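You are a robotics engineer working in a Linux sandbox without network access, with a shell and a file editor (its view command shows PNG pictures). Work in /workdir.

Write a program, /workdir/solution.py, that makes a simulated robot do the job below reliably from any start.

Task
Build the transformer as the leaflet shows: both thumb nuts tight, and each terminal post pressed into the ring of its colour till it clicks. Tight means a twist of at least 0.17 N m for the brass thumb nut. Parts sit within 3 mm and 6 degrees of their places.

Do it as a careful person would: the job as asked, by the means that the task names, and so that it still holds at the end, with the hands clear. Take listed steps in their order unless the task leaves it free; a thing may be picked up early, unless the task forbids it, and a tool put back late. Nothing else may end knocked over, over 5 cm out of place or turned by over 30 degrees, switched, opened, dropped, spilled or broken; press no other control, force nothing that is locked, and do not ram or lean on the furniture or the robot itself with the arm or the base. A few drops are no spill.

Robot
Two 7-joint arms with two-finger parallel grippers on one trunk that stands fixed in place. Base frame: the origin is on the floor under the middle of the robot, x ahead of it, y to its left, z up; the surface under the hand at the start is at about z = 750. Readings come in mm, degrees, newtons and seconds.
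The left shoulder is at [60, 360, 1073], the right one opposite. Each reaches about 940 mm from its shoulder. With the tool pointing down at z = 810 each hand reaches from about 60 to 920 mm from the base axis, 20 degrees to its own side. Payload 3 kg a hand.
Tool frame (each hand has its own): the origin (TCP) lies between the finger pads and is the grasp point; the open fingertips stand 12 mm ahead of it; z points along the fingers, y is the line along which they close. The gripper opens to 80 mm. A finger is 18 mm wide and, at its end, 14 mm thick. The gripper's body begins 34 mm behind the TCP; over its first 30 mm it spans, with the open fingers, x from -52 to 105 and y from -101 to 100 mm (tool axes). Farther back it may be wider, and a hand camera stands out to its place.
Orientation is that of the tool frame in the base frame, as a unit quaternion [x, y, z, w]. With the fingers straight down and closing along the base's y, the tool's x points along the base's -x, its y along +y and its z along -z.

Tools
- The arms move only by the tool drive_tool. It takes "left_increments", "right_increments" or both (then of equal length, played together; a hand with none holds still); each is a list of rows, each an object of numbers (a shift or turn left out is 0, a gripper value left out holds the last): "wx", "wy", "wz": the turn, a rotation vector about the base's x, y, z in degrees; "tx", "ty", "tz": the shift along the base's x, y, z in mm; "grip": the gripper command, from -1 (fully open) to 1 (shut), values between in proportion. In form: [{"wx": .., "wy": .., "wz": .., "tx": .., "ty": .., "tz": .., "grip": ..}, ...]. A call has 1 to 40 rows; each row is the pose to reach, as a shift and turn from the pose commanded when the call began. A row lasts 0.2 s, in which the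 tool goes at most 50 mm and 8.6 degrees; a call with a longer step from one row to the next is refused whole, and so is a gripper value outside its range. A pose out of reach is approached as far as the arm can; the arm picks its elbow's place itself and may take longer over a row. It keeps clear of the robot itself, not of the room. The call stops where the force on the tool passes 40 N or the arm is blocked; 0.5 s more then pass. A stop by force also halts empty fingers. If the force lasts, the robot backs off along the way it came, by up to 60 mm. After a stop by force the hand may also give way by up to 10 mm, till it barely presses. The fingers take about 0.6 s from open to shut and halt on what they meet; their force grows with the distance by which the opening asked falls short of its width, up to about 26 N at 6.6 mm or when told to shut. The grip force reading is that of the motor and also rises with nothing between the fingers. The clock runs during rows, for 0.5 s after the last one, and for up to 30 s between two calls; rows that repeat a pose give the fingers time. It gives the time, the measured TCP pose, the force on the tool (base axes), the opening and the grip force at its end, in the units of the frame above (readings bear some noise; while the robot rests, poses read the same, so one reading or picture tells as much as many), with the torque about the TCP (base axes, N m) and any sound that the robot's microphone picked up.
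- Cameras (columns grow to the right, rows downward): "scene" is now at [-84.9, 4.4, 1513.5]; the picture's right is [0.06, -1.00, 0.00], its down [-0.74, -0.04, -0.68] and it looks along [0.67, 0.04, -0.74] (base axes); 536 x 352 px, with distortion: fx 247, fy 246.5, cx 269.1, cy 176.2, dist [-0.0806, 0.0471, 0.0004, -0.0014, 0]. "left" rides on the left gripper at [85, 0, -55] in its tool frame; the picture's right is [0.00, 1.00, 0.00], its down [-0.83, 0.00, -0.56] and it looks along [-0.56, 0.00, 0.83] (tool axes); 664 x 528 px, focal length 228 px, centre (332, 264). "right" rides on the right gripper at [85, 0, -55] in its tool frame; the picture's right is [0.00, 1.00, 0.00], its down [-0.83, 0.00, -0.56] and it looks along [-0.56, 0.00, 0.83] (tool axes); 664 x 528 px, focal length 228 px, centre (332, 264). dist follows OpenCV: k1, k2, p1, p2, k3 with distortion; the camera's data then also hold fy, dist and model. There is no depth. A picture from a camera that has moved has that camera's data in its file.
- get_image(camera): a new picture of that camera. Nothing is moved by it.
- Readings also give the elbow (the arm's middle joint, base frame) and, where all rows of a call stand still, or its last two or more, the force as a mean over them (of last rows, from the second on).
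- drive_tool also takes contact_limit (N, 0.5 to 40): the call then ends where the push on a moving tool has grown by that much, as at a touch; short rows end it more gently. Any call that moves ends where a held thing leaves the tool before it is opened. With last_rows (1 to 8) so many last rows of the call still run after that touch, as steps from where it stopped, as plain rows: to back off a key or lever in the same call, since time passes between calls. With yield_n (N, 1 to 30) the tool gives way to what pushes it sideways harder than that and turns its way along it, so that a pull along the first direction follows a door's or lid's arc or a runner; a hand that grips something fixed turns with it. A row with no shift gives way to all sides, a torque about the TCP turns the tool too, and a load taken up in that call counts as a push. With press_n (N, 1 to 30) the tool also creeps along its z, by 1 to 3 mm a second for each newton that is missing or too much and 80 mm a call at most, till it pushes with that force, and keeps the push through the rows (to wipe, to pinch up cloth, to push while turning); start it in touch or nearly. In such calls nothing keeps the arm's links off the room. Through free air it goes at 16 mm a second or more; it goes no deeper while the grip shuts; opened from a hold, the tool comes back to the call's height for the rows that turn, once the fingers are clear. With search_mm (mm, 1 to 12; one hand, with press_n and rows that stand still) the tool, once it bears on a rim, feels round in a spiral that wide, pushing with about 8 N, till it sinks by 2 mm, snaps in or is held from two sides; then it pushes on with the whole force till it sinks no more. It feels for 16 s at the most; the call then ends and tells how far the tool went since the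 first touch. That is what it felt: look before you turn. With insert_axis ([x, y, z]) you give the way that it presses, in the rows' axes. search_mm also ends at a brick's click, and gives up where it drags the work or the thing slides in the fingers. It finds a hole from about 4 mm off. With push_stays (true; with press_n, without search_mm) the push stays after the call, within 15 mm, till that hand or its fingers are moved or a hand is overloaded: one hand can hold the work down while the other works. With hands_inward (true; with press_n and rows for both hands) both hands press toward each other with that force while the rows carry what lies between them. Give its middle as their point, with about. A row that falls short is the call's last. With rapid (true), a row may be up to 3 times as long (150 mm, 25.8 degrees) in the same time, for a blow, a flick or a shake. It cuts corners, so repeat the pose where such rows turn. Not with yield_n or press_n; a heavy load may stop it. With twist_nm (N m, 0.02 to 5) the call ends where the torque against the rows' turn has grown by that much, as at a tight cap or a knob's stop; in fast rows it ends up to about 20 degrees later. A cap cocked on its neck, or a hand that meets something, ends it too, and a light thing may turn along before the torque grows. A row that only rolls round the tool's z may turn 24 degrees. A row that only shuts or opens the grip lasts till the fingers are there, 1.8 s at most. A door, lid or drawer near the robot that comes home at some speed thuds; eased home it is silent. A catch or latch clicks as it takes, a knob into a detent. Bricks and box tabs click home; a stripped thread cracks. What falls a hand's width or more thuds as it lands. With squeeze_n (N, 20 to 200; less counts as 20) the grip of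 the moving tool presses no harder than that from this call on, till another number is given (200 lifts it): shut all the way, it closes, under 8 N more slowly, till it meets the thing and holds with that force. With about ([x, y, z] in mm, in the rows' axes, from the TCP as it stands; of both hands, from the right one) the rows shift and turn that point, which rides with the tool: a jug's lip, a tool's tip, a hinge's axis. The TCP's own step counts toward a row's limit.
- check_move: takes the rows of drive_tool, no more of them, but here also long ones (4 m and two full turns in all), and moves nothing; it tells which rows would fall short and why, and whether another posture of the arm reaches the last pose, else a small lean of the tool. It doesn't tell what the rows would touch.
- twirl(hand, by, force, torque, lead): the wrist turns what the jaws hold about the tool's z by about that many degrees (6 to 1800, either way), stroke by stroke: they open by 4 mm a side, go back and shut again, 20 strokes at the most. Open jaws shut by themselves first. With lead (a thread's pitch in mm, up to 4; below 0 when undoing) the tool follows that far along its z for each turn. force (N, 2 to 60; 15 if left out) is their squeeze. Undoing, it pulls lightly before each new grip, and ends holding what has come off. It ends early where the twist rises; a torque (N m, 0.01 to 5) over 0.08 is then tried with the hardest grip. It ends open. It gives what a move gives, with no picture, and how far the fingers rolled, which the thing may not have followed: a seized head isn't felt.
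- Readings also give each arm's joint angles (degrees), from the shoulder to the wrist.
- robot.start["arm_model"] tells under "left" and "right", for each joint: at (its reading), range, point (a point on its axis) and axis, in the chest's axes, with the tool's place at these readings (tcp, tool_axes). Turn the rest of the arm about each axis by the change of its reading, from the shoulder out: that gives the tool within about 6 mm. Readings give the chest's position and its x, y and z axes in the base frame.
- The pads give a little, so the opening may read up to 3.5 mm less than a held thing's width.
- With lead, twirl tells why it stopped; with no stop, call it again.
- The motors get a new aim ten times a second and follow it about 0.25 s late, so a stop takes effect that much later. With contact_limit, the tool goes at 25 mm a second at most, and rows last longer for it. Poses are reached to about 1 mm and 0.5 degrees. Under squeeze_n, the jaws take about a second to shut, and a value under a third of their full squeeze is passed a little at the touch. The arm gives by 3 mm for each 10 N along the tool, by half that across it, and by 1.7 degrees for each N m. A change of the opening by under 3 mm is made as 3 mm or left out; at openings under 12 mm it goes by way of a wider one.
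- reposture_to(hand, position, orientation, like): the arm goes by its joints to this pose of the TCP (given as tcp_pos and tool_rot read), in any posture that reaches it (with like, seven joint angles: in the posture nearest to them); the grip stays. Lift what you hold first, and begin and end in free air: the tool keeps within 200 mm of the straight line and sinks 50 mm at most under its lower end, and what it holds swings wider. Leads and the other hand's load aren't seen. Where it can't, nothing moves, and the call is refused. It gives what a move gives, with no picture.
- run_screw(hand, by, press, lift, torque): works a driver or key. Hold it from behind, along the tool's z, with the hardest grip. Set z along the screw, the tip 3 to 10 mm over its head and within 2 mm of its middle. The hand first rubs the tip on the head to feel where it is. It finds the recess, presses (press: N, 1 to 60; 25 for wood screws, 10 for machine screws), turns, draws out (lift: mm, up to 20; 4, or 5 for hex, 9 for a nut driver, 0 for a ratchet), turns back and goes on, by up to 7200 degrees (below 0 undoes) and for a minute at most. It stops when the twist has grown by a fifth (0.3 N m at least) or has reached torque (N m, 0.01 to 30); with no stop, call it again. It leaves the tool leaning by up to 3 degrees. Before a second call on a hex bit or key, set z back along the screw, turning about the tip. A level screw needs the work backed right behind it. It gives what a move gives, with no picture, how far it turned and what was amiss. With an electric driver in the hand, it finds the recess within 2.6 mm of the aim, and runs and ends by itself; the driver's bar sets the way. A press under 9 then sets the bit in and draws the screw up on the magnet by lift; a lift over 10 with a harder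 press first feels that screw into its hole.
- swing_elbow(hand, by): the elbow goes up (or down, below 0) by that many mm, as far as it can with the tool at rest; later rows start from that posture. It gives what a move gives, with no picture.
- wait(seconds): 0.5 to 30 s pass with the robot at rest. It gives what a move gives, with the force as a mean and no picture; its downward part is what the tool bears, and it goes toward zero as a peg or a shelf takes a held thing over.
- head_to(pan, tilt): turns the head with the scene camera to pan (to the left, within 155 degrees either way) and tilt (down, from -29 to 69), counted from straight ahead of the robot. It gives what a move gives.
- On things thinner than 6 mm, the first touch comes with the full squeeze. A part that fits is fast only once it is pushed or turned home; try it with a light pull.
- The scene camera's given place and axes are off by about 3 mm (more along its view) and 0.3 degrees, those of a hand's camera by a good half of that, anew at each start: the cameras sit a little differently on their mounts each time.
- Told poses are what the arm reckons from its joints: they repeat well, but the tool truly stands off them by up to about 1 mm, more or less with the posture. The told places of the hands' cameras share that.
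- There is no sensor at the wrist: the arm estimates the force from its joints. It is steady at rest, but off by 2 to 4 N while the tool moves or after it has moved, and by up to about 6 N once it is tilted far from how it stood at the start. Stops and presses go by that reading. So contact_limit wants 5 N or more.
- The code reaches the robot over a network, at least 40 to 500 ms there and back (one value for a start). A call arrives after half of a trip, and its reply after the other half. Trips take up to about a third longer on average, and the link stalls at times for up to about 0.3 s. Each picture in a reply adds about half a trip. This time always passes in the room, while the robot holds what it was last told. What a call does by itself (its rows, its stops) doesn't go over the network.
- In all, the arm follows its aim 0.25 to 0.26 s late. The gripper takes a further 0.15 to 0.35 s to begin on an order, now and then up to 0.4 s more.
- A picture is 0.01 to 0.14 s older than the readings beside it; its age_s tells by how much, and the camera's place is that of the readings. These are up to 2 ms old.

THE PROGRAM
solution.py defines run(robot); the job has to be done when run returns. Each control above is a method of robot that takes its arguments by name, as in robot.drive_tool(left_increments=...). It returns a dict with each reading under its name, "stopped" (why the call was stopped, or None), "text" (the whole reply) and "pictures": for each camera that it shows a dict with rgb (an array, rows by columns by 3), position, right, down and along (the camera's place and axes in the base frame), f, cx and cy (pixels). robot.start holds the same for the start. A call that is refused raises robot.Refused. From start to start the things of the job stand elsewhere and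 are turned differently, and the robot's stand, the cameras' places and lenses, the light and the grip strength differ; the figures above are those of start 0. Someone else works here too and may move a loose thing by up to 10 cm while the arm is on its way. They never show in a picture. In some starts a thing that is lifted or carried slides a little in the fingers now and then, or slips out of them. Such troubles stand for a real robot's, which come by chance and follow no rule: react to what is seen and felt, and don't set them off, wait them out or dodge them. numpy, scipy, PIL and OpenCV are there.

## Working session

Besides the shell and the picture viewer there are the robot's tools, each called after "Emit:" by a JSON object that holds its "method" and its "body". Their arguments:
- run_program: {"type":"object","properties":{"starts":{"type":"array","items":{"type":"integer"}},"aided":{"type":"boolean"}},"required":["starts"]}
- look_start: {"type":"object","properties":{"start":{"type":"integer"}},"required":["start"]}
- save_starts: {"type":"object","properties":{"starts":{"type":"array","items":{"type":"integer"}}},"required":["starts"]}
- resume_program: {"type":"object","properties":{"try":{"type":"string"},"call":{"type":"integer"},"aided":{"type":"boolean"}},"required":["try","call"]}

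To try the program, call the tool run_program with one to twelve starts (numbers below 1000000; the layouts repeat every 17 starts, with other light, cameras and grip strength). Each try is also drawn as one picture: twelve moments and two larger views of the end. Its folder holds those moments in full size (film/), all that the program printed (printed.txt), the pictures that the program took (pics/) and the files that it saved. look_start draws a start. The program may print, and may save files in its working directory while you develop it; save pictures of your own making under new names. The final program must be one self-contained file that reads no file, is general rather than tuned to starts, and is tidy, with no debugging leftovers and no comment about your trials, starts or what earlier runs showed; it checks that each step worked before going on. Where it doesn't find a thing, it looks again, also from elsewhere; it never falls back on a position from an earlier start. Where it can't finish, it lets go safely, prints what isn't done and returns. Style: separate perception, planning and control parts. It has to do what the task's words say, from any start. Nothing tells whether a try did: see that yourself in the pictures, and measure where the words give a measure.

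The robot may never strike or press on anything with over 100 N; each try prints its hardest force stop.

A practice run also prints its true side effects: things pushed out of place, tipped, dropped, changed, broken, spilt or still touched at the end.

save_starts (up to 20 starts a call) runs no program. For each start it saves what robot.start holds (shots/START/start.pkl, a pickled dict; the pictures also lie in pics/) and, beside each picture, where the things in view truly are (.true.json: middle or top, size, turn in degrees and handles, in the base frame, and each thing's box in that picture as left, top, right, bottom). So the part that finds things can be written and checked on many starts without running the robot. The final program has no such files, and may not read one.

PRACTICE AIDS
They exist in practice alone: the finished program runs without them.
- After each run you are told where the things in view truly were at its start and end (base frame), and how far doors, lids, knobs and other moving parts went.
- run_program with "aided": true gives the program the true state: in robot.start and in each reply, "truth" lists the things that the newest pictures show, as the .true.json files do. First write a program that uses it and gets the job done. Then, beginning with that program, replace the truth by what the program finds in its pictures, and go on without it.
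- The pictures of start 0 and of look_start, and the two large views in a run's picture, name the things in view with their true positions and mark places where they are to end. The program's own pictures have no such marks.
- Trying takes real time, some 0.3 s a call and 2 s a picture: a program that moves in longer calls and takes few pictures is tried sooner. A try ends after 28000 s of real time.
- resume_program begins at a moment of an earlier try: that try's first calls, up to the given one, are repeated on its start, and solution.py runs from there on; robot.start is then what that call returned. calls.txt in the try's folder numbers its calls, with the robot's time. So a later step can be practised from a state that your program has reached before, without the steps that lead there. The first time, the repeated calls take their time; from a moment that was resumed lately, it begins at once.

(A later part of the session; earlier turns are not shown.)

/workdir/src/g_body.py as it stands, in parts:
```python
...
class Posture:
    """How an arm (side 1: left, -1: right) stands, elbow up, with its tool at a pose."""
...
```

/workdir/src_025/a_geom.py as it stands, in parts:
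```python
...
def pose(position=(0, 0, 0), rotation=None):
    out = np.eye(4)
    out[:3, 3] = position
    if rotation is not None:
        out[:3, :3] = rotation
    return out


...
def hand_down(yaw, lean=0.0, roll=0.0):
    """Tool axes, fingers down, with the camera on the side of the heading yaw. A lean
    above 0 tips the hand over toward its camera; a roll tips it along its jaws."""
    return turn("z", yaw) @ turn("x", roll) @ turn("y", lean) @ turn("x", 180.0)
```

View /workdir/v.png

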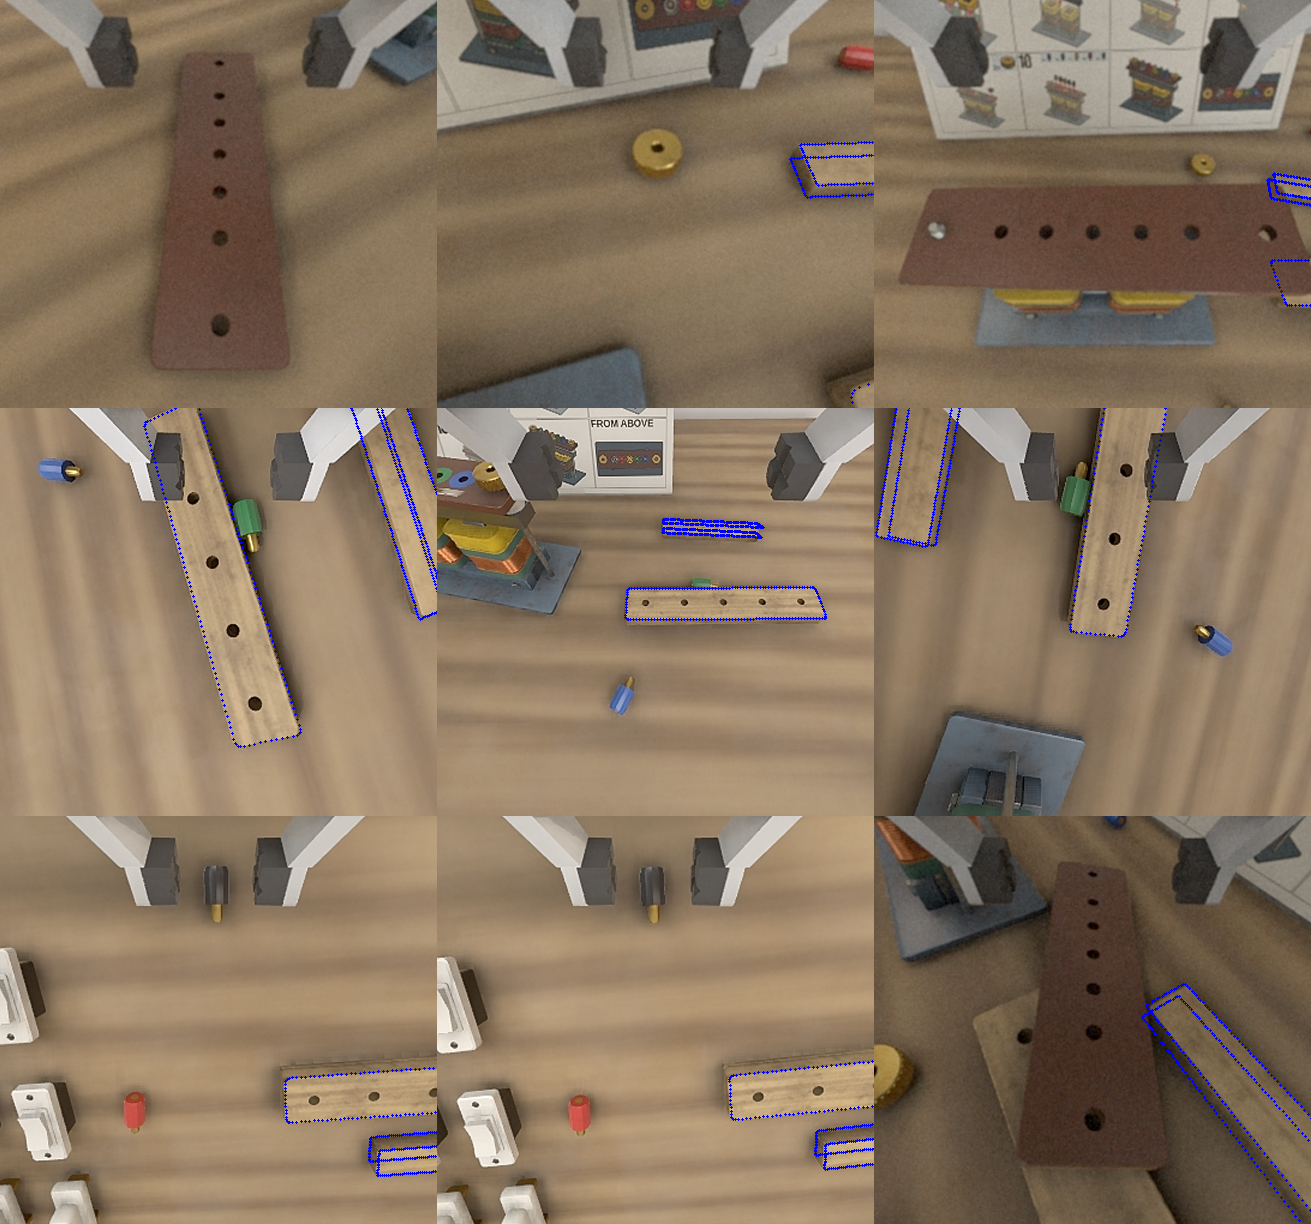

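```bash
cd /workdir && head -c 600 runs/027_start13/calls.txt; echo; grep -E "^ *(54[3-9]|56[0-2]) " runs/027_start13/calls.txt | cut -c1-250; ls runs/027_start13/pics | tail -3; sed -n '/#540 /,/#548 /p;/#574 /,/#600 /p' runs/027_start13/log.txt | cut -c1-150; python3 - <<'E'
from load import *
S=pickle.load(open(glob.glob('shots/*/start.pkl')[0],'rb'))
for j in S['arm_model']['right']['joints'] if 'joints' in S['arm_model']['right'] else []: print(j['range'])
t=pose((553,-369,766),hand_down(357,-50)); p=Posture(-1,t); print(p.stretch,p.bend,p.roll,p.wrist,p.strain)
E
```

```text
1 1.7 s drive_tool
2 1.9 s get_image
3 3.7 s drive_tool
4 6.6 s drive_tool
5 6.8 s get_image
6 8.6 s drive_tool
7 10.3 s drive_tool
8 10.6 s get_image
9 12.9 s drive_tool
10 13.1 s get_image
11 15.4 s drive_tool
12 15.6 s get_image
13 17.9 s drive_tool
14 18.1 s get_image
15 21.2 s drive_tool
16 23.5 s drive_tool
17 23.8 s get_image
18 26.1 s drive_tool
19 26.3 s get_image
20 29.0 s drive_tool
21 29.2 s get_image
22 32.1 s drive_tool
23 32.3 s get_image
24 35.3 s drive_tool
25 48.3 s check_move
26 53.8 s drive_tool
27 54.0 s get_image
28 55.5 s check_move
29 58.4 s drive_tool
30 58.6 s get_ima
543 1328.8 s drive_tool
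544 1332.7 s drive_tool
545 1334.1 s swing_elbow
546 1334.3 s get_image
547 1336.0 s drive_tool
548 1337.7 s drive_tool
549 1338.7 s drive_tool
560 1359.4 s get_image
561 1361.0 s drive_tool
562 1362.7 s drive_tool
810_right.png
818_right.json
818_right.png
  #540 check right hand would fall short: row 35 (row 35: joint 5 at its end (1 is at the shoulder); short by 9.0 mm and 0.0 degrees; no clear posture
  #541 check right hand would fall short: row 27 (row 27: joint 5 at its end (1 is at the shoulder); short by 9.0 mm and 0.0 degrees; no clear posture
  #543 t1329 r 31r  [ 552.9 -367.3  794.2] F [-1.  -1.1 -0.8] op 28.3 
  #544 t1333 r 3r  [ 553.  -367.7  820.7] F [ 0.5 -2.7 -1.9] op 28.3 
  #545 t1334 r swing_elbow {'by': 200} [ 553.1 -367.8  820.7] F [ 2.6 -1.3 -3.2] op 28.3 
  #546 image right
 follow black post 50 True q0.86 [ 556.  -368.8  750. ] 176.8 rest0 TRUE[-1.   0.1 -0.2] tilt90
  #547 t1336 r 2r  [ 552.7 -368.6  795.8] F [-0.5 -2.  -0.2] op 28.3 
  #548 t1338 r 6r {'contact_limit': 14.0} [ 553.  -369.1  777.3] F [ 1.6 -1.5 -0.5] op 28.3 
  #574 image right
 follow black post 50 True q0.82 [ 555.8 -369.   750. ] 176.5 rest0 TRUE[-0.8  0.3 -0.2] tilt90
  #575 t1387 r 2r  [ 552.8 -367.7  796.2] F [ 0.3 -2.3 -0.9] op 28.0 
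  #576 t1389 r 6r {'contact_limit': 14.0} [ 552.7 -368.2  777.8] F [ 0.9 -2.  -2.2] op 28.0 
TROUBLE the right hand met something 12 mm short of its aim
CLEAR [ 552.7 -368.2  777.8]
  #577 t1390 r 1r  [ 553.  -368.2  788.8] F [-0.4 -1.9 -1.7] op 28.0 
  #578 t1391 r 1r  [ 553.  -368.1  788.8] F [-0.3 -1.9 -1.7] op 28.0 
  #579 t1393 r 6r  [ 552.8 -368.4  844.2] F [ 0.5 -1.2 -1.2] op 28.0 
  #581 t1400 r 23r  [ 481.6 -325.   935.9] F [-0.8  0.2 -1.3] op 79.8 
  #582 t1401 r 2r  [ 477.6 -322.6  960. ] F [ 0.1 -0.6 -0.8] op 79.8 
  #583 t1403 r swing_elbow {'by': 200} [ 478.  -322.7  960. ] F [-0.6 -0.1 -0.3] op 79.8 
  #584 image right
 block
 review missing [] OFF[('green terminal post', [610.0, 168.0, 758.0], 90)]
ADVANCE after #584 the black post
TAKE right black post [ 555.6 -367.5  750. ] 172.8 yaw0 l-15 s0 r0 a0 g7 
  #586 t1407 r 8r  [ 556.8 -367.8  820.4] F [-1.1 -0.7 -1.3] op 28.0 
  #587 t1408 r swing_elbow {'by': 200} [ 556.9 -367.9  820.9] F [-0.4 -0.8 -1.7] op 28.0 
  #588 image right
 follow black post 50 True q0.74 [ 555.7 -367.9  750. ] 173.5 rest0 TRUE[-0.7 -0.6 -0.2] tilt90
  #589 t1410 r 2r  [ 556.1 -368.   794.9] F [-0.4  0.3 -1.5] op 28.0 
  #590 t1412 r 6r {'contact_limit': 14.0} [ 556.3 -368.4  764.9] F [-0.4  0.6 -2.3] op 28.0 
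 settled err [-0.3 -0.4 -0.5] off [0. 0. 0.]
  #591 t1413 r 1r  [ 556.4 -368.5  765. ] F [-0.2  0.5 -2.2] op 13.6 
DOWN [ 565. -175.  750.] 180.0
  #593 t1416 r 8r  [ 565.5 -174.5  795.9] F [-0.2 -0.8 -1.4] op 13.6 
  #594 t1418 r 6r {'contact_limit': 14.0} [ 565.4 -175.2  765.4] F [ 0.5  0.3 -2. ] op 13.6 
  #595 t1419 r 1r  [ 565.3 -175.2  765.4] F [ 0.5  0.3 -2. ] op 28.7 
  #596 t1420 r 4r  [ 565.  -175.4  820.2] F [ 0.7  0.  -3.3] op 28.7 
  #597 image right
 follow black post 80 True q0.76 [ 565.  -172.4  750. ] -179.5 rest0 TRUE[-0.  -1.7  0.8] tilt90
ADVANCE after #597 the black post
  #599 t1426 r 21r  [ 469.3 -520.2 1069.4] F [ 1.1 -1.3 -1.6] op 28.7 
TAKE left black post [ 565.  -172.4  750. ] -179.5 yaw180 l-50.0 s0.0 r0.0 a0.0 g7.0 
  #601 t1432 l 23r  [ 556.3 -128.8  795. ] F [-1.8  2.8 -1.6] op 28.7 
  #602 t1434 l 3r  [ 562.7 -172.5  821.9] F [-1.3  2.6 -2.6] op 28.7 
  #603 image left
 follow black post 50 True q0.89 [ 565.8 -173.5  750. ] 178.1 rest0 TRUE[-0.8 -0.3  0.8] tilt90
  #604 t1435 l 2r  [ 563.6 -173.4  796.1] F [-1.6  1.9 -1.1] op 28.7 
  #605 t1437 l 6r {'contact_limit': 14.0} [ 563.2 -173.1  766.5] F [-2.7  3.   0. ] op 28.7 
 settled err [0.  0.3 0.4] off [0. 0. 0.]
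  #606 t1439 l 1r  [ 563.3 -173.1  766.6] F [-2.6  2.8  0.1] op 13.6 
OVER x-44.0 yaw0
  #608 t1444 l 22r  [692.8  73.6 971.1] F [-0.2  1.  -1.5] op 13.6 
  #609 image left
 hold q0.56 [ 0.6 -0.1 15.4] d[-0.4 -0.1 -0.3] [ 0. -0.  0.] TRUE[-0.1  0.6  1.7] tilt0
 core True q0.91 [689.2  18.3 750. ] -93.4
  #610 t1446 l 4r  [691.9  71.7 921.2] F [-0.6  1.9  2.2] op 13.6 
  #611 t1448 l 3r {'contact_limit': 14.0} [692.7  72.1 909. ] F [-0.3  2.1  0.6] op 13.6 
  #612 t1449 l 1r  [692.6  71.  915.9] F [ 0.1  3.  -1.2] op 13.6 
  #613 t1450 l 2r {'contact_limit': 14.0} [692.9  71.1 909.1] F [0.6 2.1 0.2] op 13.6 
  #614 t1451 l 1r  [692.2  71.7 915.3] F [ 0.7  2.6 -2.3] op 13.6 
  #615 t1452 l 2r {'contact_limit': 14.0} [692.1  71.7 909.8] F [ 0.5  1.8 -0.7] op 13.6 
 settled err [-0.3  0.1  0.6] off [-0.5  0.1  0.2]
  #616 t1454 l 6r {'contact_limit': 14.0} [692.2  71.7 900.1] F [0.3 2.5 0.3] op 13.6 
 height 12.9 (seat 8.0 entry 18.0)
  #617 t1455 l 1r  [692.2  71.8 900.1] F [0.3 2.5 0.3] op 21.7 
  #618 t1457 l 4r  [692.   71.6 955.4] F [ 0.2  1.7 -1.3] op 21.7 
PRESS
  #620 t1460 l 7r  [691.8  62.5 960. ] F [ 0.1  1.1 -1.2] op 0.0 
  #621 image left
 core True q0.85 [689.4  20.3 750. ] -93.2
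  #622 t1463 l 7r {'contact_limit': 14.0} [691.5  64.6 930.4] F [ 0.3 -0.1 -0.5] op 0.0 
 settled err [-0.4  0.3  0.4] off [0. 0. 0.]
  #623 t1465 l 10r {'contact_limit': 14.0} [692.3  64.4 916.3] F [-3.6  1.3 10.5] op 0.0 
  #624 t1468 l 10r {'press_n': 26} [692.2  64.6 915.1] F [-10.7   4.7  25.4] op 0.0  heard: snap
  #625 t1470 l 4r  [691.9  65.1 955.8] F [-1.  -0.3 -1.9] op 0.0 
ADVANCE after #625 the red post
  #627 t1476 l 26r  [ 470.   519.5 1070. ] F [-1.  -0.4 -0.1] op 0.0 
TAKE right red post [ 703.  -438.8  750. ] 170.0 yaw0 l0 s0 r0 a0 g7 
  #629 t1480 r 13r  [ 702.9 -438.4  817.9] F [-0.5 -2.  -0.3] op 28.7 
  #630 image right
 follow red post 50 True q0.83 [ 703.4 -439.2  750. ] 170.2 rest0
  #631 t1482 r 2r  [ 703.2 -439.3  792.9] F [-0.1 -0.3 -0.8] op 28.7 
  #632 t1484 r 6r {'contact_limit': 14.0} [ 702.6 -439.1  762.8] F [ 0.4 -0.9 -0.2] op 28.7 
  #633 t1485 r 1r  [ 703.4 -439.1  768.9] F [-0.7  0.  -0.7] op 28.7 
  #634 t1486 r 2r {'contact_limit': 14.0} [ 703.8 -439.2  764.1] F [ 0.9 -0.6 -1.7] op 28.7 
 settled err [0.4 0.  0.6] off [ 0.5 -0.1  0.5]
  #635 t1487 r 1r  [ 703.8 -439.2  763.9] F [ 0.9 -0.6 -1.7] op 13.6 
DOWN [540.  50. 750.] -90.0
  #637 t1492 r 20r  [539.8  50.1 793.7] F [-0.5 -0.8 -2.3] op 13.6 
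  #638 t1494 r 6r {'contact_limit': 14.0} [539.5  50.4 763.9] F [ 0.8 -0.3 -0.8] op 13.6 
  #639 t1496 r 1r  [539.5  50.3 763.9] F [ 0.9 -0.5 -1.5] op 28.7 
  #640 t1497 r 4r  [540.   49.3 818.8] F [-0.1 -1.7 -1. ] op 28.7 
  #641 image right
 follow red post 80 True q0.72 [545.9  50.8 750. ] -93.3 rest0
ADVANCE after #641 the red post
  #643 t1505 r 29r  [ 468.9 -520.2 1069.2] F [-0.2  0.6 -0.7] op 28.7 
TAKE left red post [545.9  50.8 750. ] -93.3 yaw180 l-50.0 s0.0 r0.0 a0.0 g7.0 
  #645 t1509 l 16r  [546.   47.5 821.2] F [-3.3  0.  -2.3] op 28.0 
  #646 image left
 follow red post 50 True q0.79 [546.8  50.1 750. ] -90.3 rest0
  #647 t1511 l 2r  [546.9  46.3 796.6] F [-1.6 -0.5 -0.7] op 28.0 
  #648 t1513 l 6r {'contact_limit': 14.0} [546.5  46.8 766.1] F [-1.3 -0.3 -0.1] op 28.0 
 settled err [-0.3 -0.7 -0. ] off [0. 0. 0.]
  #649 t1514 l 1r  [546.6  47.1 766.1] F [-1.1 -0.3  0. ] op 13.6 
OVER x-22.0 yaw0
  #651 t1519 l 19r  [690.6  50.9 972. ] F [ 0.1  0.8 -1.4] op 13.6 
  #652 t1521 l swing_elbow {'by': 200} [691.3  50.4 971.8] F [ 1.2  1.2 -2.6] op 13.6 
  #653 image left
 hold q0.85 [ 1.2 -0.1 15.2] d[-0.6 -0.1 -0.7] [ 0. -0.  0.]
 core True q0.95 [689.4  19.9 750. ] -93.3
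  #654 t1523 l 4r  [690.7  50.6 921.6] F [-0.2  1.1  0.2] op 13.6 
  #655 t1524 l 3r {'contact_limit': 14.0} [691.3  50.7 909.1] F [-0.5  0.3 -0.4] op 13.6 
 settled err [-0.  -0.  -0.3] off [0. 0. 0.]
  #656 t1526 l 6r {'contact_limit': 14.0} [691.1  50.  899.6] F [-0.9 -2.2  0.7] op 13.6 
 height 12.2 (seat 8.0 entry 18.0)
  #657 t1528 l 1r  [691.1  50.7 899.9] F [-0.7  0.5 -0.9] op 21.7 
  #658 t1529 l 4r  [691.4  50.7 955.7] F [-0.2  2.2 -2. ] op 21.7 
PRESS
  #660 t1532 l 7r  [690.3  41.6 959.3] F [-1.7  1.6 -1.1] op 0.0 
  #661 image left
 core True q0.83 [689.5  19.8 750. ] -93.2
  #662 t1535 l 7r {'contact_limit': 14.0} [690.8  41.5 929.1] F [-0.5  2.5  2. ] op 0.0 
 settled err [ 0.  -0.2 -0.9] off [0. 0. 0.]
  #663 t1538 l 10r {'contact_limit': 14.0} [691.1  41.7 916.2] F [-1.5  1.6 12. ] op 0.0 
  #664 t1540 l 10r {'press_n': 26} [691.   41.9 915.2] F [-6.9  5.2 25.4] op 0.0  heard: snap
  #665 t1542 l 4r  [690.5  41.6 955.1] F [-0.4 -1.  -1.4] op 0.0 
ADVANCE after #665 the yellow post
  #667 t1548 l 27r  [ 469.8  520.2 1069.6] F [ 0.2  0.3 -1.9] op 0.0 
TAKE right yellow post [555.1 -57.8 750. ] 90.7 yaw180 l-50.0 s0.0 r0.0 a0.0 g7.0 
  #669 t1553 r 18r  [554.8 -55.1 820.7] F [ 0.7  1.2 -1.2] op 28.7 
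  #670 image right
 follow yellow post 50 True q0.91 [554.7 -58.8 750. ] 87.0 rest0
  #671 t1555 r 2r  [554.4 -56.8 795.8] F [-0.8  1.1 -0.4] op 28.7 
  #672 t1557 r 6r {'contact_limit': 14.0} [554.7 -56.3 765.8] F [-1.3  2.3  0. ] op 28.7 
 settled err [-0.1 -0.2 -0.3] off [0. 0. 0.]
  #673 t1558 r 1r  [554.7 -56.3 765.9] F [-1.3  2.3 -0.1] op 13.6 
OVER x0.0 yaw195
  #675 t1563 r 20r  [691.2  10.5 970. ] F [ 0.4 -1.3 -2.8] op 13.6 
  #676 t1566 r swing_elbow {'by': 200} [691.2  11.2 970.3] F [-1.1 -0.8 -2.3] op 13.6 
  #677 image right
 hold q0.83 [ 2.   0.1 15.4] d[0.5 0.1 0.4] [-0. -0. -0.]
 core True q0.78 [689.3  20.4 750. ] -93.3
  #678 t1568 r 4r  [690.3  11.9 921.9] F [-0.4 -1.3 -3. ] op 13.6 
  #679 t1569 r 3r {'contact_limit': 14.0} [690.7  12.4 909.5] F [-1.9 -0.9 -3.1] op 13.6 
  #680 t1570 r 1r  [690.8  12.2 915.5] F [ 0.2  0.2 -3.3] op 13.6 
  #681 t1571 r 2r {'contact_limit': 14.0} [690.8  12.4 910.4] F [-1.4 -0.7 -2.4] op 13.6 
 settled err [-0.2  0.3  0.3] off [ 0.2 -0.2  0.4]
  #682 t1573 r 6r {'contact_limit': 14.0} [690.8  12.4 901.2] F [-0.9 -0.9 -1.7] op 13.6 
 height 13.1 (seat 8.0 entry 18.0)
  #683 t1574 r 1r  [690.7  12.3 901.3] F [-0.6 -0.5 -2.4] op 21.7 
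  #684 t1576 r 4r  [690.8  11.8 956.4] F [-0.4  0.1 -3. ] op 21.7 
PRESS
  #686 t1579 r 8r  [689.1  20.6 959.5] F [ 0.9 -0.7 -0.9] op 0.0 
  #687 image right
 core True q0.95 [688.7  20.9 750. ] -93.4
  #688 t1582 r 7r {'contact_limit': 14.0} [688.7  20.8 929.6] F [-1.3 -1.2 -0.6] op 0.0 
 settled err [-0.  -0.1 -0.4] off [0. 0. 0.]
  #689 t1584 r 10r {'contact_limit': 14.0} [689.5  21.3 916.4] F [-3.1 -2.6  9.8] op 0.0 
  #690 t1587 r 10r {'press_n': 26} [688.9  20.9 915.7] F [-6.9 -6.1 26.1] op 0.0  heard: snap
  #691 t1589 r 4r  [688.7  20.9 954.3] F [ 1.  -1.1 -2.2] op 0.0 
ADVANCE after #691 the green post
  #693 t1596 r 29r  [ 469.9 -520.1 1069.6] F [ 0.4  0.4 -1.2] op 0.0 
TAKE left green post [602.3 171.5 750. ] -0.5 yaw225 l-50 s0.0 r0.0 a0.0 g7.0 
  #695 t1602 l 23r  [604.9 173.4 821. ] F [0.6 1.2 0.1] op 28.0 
  #696 image left
 follow green post 50 True q0.85 [605.2 169.3 750. ] 168.1 rest0 TRUE[-0.1 -0.3  0.8] tilt90
ADVANCE after #696 the green post
  #698 t1608 l 22r  [ 469.8  520.5 1069.9] F [-0.2 -0.7 -1.8] op 28.0 
TAKE right green post [605.2 169.3 750. ] 168.1 yaw180 l-50.0 s0.0 r0.0 a0.0 g7.0 
  #700 t1614 r 24r  [602.3 170.4 820.3] F [ 0.4 -1.6 -1. ] op 28.0 
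  #701 image right
 follow green post 50 True q0.85 [605.  170.3 750. ] 168.8 rest0 TRUE[ 0.1 -1.3  0.8] tilt90
  #702 t1616 r 2r  [601.7 171.1 796.2] F [ 0.2 -0.8 -0.2] op 28.0 
  #703 t1618 r 6r {'contact_limit': 14.0} [601.8 170.9 765.7] F [ 0.  -3.1 -1. ] op 28.0 
 settled err [-0.6  0.1 -0.4] off [0. 0. 0.]
  #704 t1619 r 1r  [601.8 170.8 765.7] F [ 0.  -3.2 -1. ] op 13.6 
OVER x22.0 yaw180
  #706 t1624 r 21r  [686.8  -9.6 970.8] F [-1.3 -1.9 -3. ] op 13.6 
  #707 image right
 hold q0.91 [ 2.3  0.1 15.8] d[0.3 0.1 0.2] [-0.  0. -0.] TRUE[ 0.5 -1.9  0.3] tilt0
 core True q0.88 [688.9  20.5 750. ] -93.4
  #708 t1627 r 4r  [686.9  -9.5 922.9] F [-1.3 -0.8 -1.7] op 13.6 
  #709 t1628 r 3r {'contact_limit': 14.0} [686.7  -9.5 909.9] F [ 0.  -1.2 -2.6] op 13.6 
  #710 t1629 r 1r  [686.7 -10.5 916.2] F [ 0.4 -1.1 -3.5] op 13.6 
  #711 t1630 r 2r {'contact_limit': 14.0} [686.8 -10.4 910.8] F [-0.3 -0.7 -2.3] op 13.6 
  #712 t1631 r 1r  [687.5 -10.1 916.6] F [-0.4 -2.5 -2.3] op 13.6 
  #713 t1632 r 2r {'contact_limit': 14.0} [687.2 -10.1 910.7] F [-0.3 -0.3 -1.5] op 13.6 
 settled err [ 0.1 -0.3  0.1] off [0.5 0.2 0.3]
  #714 t1634 r 6r {'contact_limit': 14.0} [687.3  -9.7 901.5] F [-0.2 -0.2 -2.5] op 13.6 
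 height 12.9 (seat 8.0 entry 18.0)
  #715 t1636 r 1r  [687.3  -9.7 901.5] F [-0.3 -0.3 -2.4] op 21.3 
  #716 t1637 r 4r  [687.1 -10.4 956.9] F [-0.1 -0.6 -3.6] op 21.3 
PRESS
  #718 t1640 r 8r  [687.3  -1.3 959.6] F [-0.7 -1.4 -1. ] op 0.0 
  #719 image right
 core True q0.90 [688.6  21.1 750. ] -93.4
  #720 t1643 r 7r {'contact_limit': 14.0} [687.5  -1.2 929.7] F [ 0.  -2.3  0.4] op 0.0 
 settled err [ 0.2 -0.4 -0.3] off [0. 0. 0.]
  #721 t1646 r 10r {'contact_limit': 14.0} [687.6  -0.9 916.5] F [-3.9 -2.1 10.6] op 0.0 
  #722 t1648 r 10r {'press_n': 26} [687.1  -1.1 915.4] F [-10.3  -6.2  25. ] op 0.0  heard: snap
  #723 t1650 r 4r  [686.7  -1.2 954.9] F [ 0.  -2.9 -2.4] op 0.0 
ADVANCE after #723 the blue post
TAKE right blue post [ 882.3 -327.   750. ] -85.0 yaw0 l-42 s28 r0 a0 g7 
  #725 t1656 r 18r  [ 881.2 -325.   821.9] F [-1.  -0.3 -0.4] op 37.1 
  #726 image right
 follow blue post 50 True q0.82 [ 881.8 -328.1  750. ] -86.6 rest0
  #727 t1658 r 2r  [ 881. -326.  797.] F [ 0.5 -1.3 -0.3] op 37.1 
  #728 t1659 r 6r {'contact_limit': 14.0} [ 880.8 -325.9  766.2] F [ 0.5  0.1 -0.3] op 37.1 
 settled err [ 0.2  0.2 -0.2] off [0. 0. 0.]
  #729 t1661 r 1r  [ 880.9 -325.8  766.4] F [ 0.7 -0.2  0.1] op 13.6 
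DOWN [540. -25. 750.] 105.0
  #731 t1667 r 25r  [ 573.3 -132.8  862.7] F [-1.3 -0.8 -2.7] op 13.6 
  #732 t1670 r 9r  [540.9 -26.6 796.8] F [-1.6  0.1 -2.6] op 13.6 
  #733 t1672 r 6r {'contact_limit': 14.0} [541.1 -26.7 767.2] F [-0.3 -1.9 -1.7] op 13.6 
  #734 t1673 r 1r  [541.1 -26.7 767.2] F [-0.2 -1.8 -1.6] op 36.8 
  #735 t1674 r 4r  [541.1 -27.5 821.6] F [-0.6 -1.1 -3.8] op 36.8 
  #736 image right
 follow blue post 80 True q0.82 [532.4 -25.6 750. ] 108.4 rest0
ADVANCE after #736 the blue post
TAKE right blue post [532.4 -25.6 750. ] 108.4 yaw180 l-50.0 s0.0 r0.0 a0.0 g7.0 
  #738 t1677 r 4r  [540.6 -27.  884.4] F [-1.5 -1.5 -2.9] op 36.8 
  #739 t1682 r 21r  [533.3 -22.9 822.8] F [-0.7  0.4 -0.3] op 28.7 
  #740 t1684 r 3r  [531.6 -23.  820.9] F [ 0.2  0.8 -0.6] op 28.7 
  #741 image right
 follow blue post 50 True q0.85 [531.9 -26.2 750. ] 105.7 rest0
  #742 t1685 r 2r  [531.9 -23.4 796.9] F [ 0.  -0.5  0.9] op 28.7 
  #743 t1687 r 6r {'contact_limit': 14.0} [531.8 -23.5 766.7] F [-1.1  0.1  0.4] op 28.7 
 settled err [0.6 0.1 0.6] off [0. 0. 0.]
  #744 t1688 r 1r  [531.8 -23.5 766.7] F [-0.8 -0.1  0.4] op 13.6 
OVER x44.0 yaw180
  #746 t1693 r 17r  [685.8 -32.6 971. ] F [-1.2  1.2 -2. ] op 13.6 
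  #747 image right
 hold q0.78 [ 1.3  0.1 16. ] d[0.4 0.1 0.3] [ 0. -0. -0.]
 core True q0.93 [689.   20.3 750. ] -93.3
  #748 t1695 r 4r  [686.5 -32.7 922.5] F [-1.2 -1.5 -2.8] op 13.6 
  #749 t1697 r 3r {'contact_limit': 14.0} [686.2 -32.6 910. ] F [-0.7 -1.7 -1.7] op 13.6 
 settled err [ 0.3  0.3 -0.1] off [0. 0. 0.]
  #750 t1699 r 6r {'contact_limit': 14.0} [686.2 -32.6 901.5] F [-1.9 -1.2 -1.7] op 13.6 
 height 13.4 (seat 8.0 entry 18.0)
  #751 t1700 r 1r  [686.2 -32.6 901.6] F [-1.4 -1.1 -1.7] op 21.7 
  #752 t1702 r 4r  [686.1 -32.4 955.7] F [-0.3 -1.7 -1.4] op 21.7 
PRESS
  #754 t1704 r 7r  [686.6 -23.3 960.1] F [-0.8 -1.6 -0.7] op 0.0 
  #755 image right
 core True q0.86 [688.6  21.4 750. ] -93.0
  #756 t1707 r 7r {'contact_limit': 14.0} [686.9 -22.5 930.2] F [-0.7 -0.4 -1.3] op 0.0 
 settled err [0.6 0.  0.2] off [0. 0. 0.]
  #757 t1710 r 10r {'contact_limit': 14.0} [687.3 -22.  916.6] F [ 0.3 -1.   9.5] op 0.0 
  #758 t1712 r 10r {'press_n': 26} [687.  -21.4 915.3] F [-8.6 -5.  25.9] op 0.0  heard: snap
  #759 t1714 r 4r  [686.9 -22.6 954.3] F [-0.9 -0.3 -2.9] op 0.0 
  #761 t1721 r 28r  [ 469.3 -520.2 1070.4] F [-0.4  0.9 -1.4] op 0.0 
405.1541352940308 35.63221183988948 -0.9595594686429081 [ 450.9  -365.12  966.59] 0.03416443482356684
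```

```bash
cd /workdir && ls && wc -l src/* && cat build.sh && ls runs | tail -20
```

```text
build.sh
common.py
cp.py
dev.py
devlib.py
ed.py
ev
lg
lint.py
load.py
mp.py
pics
runs
shots
solution.py
src
src_015
src_018
src_025
start0
stress.py
t1.py
t10.py
t11.py
t12.py
t13.py
t2.py
t20.py
t21.py
t22.py
t23.py
t24.py
t25.py
t26.py
t27.py
t28.py
t29.py
t3.py
t30.py
t31.py
t32.py
t33.py
t34.py
t35.py
t36.py
t4.py
t5.py
t6.py
t7.py
t8.py
t9.py
tab.py
v.png
v2.png
v3.png
x1.py
x2.py
x3.py
x4.py
x5.py
x6.py
xcommon.py
xs.py
    16 src/0_head.py
    90 src/a_geom.py
   207 src/b_view.py
    98 src/c_shape.py
   114 src/d_kit.py
    53 src/e_fit.py
   218 src/f_find.py
   158 src/fz_world.py
   168 src/g_body.py
   388 src/h_plan.py
   163 src/m_arm.py
   275 src/n_hand.py
   215 src/o_build.py
  2163 total
#!/bin/bash
# build.sh [extra files]: concatenate sources into solution.py
cd /workdir; cat src/*.py "$@" > solution.py; python3 -c "
import re
s=open('/workdir/solution.py').read().rstrip()+'\n'; open('/workdir/solution.py','w').write(s); compile(s,'solution.py','exec')"
019_start5
020_start5
021_start16
022_start5
023_start5
024_start0
025_start1
025_start10
025_start3
025_start4
026_start10
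026_start11
026_start14
026_start8
027_start10
027_start11
027_start13
027_start15
027_start16
027_start2
```

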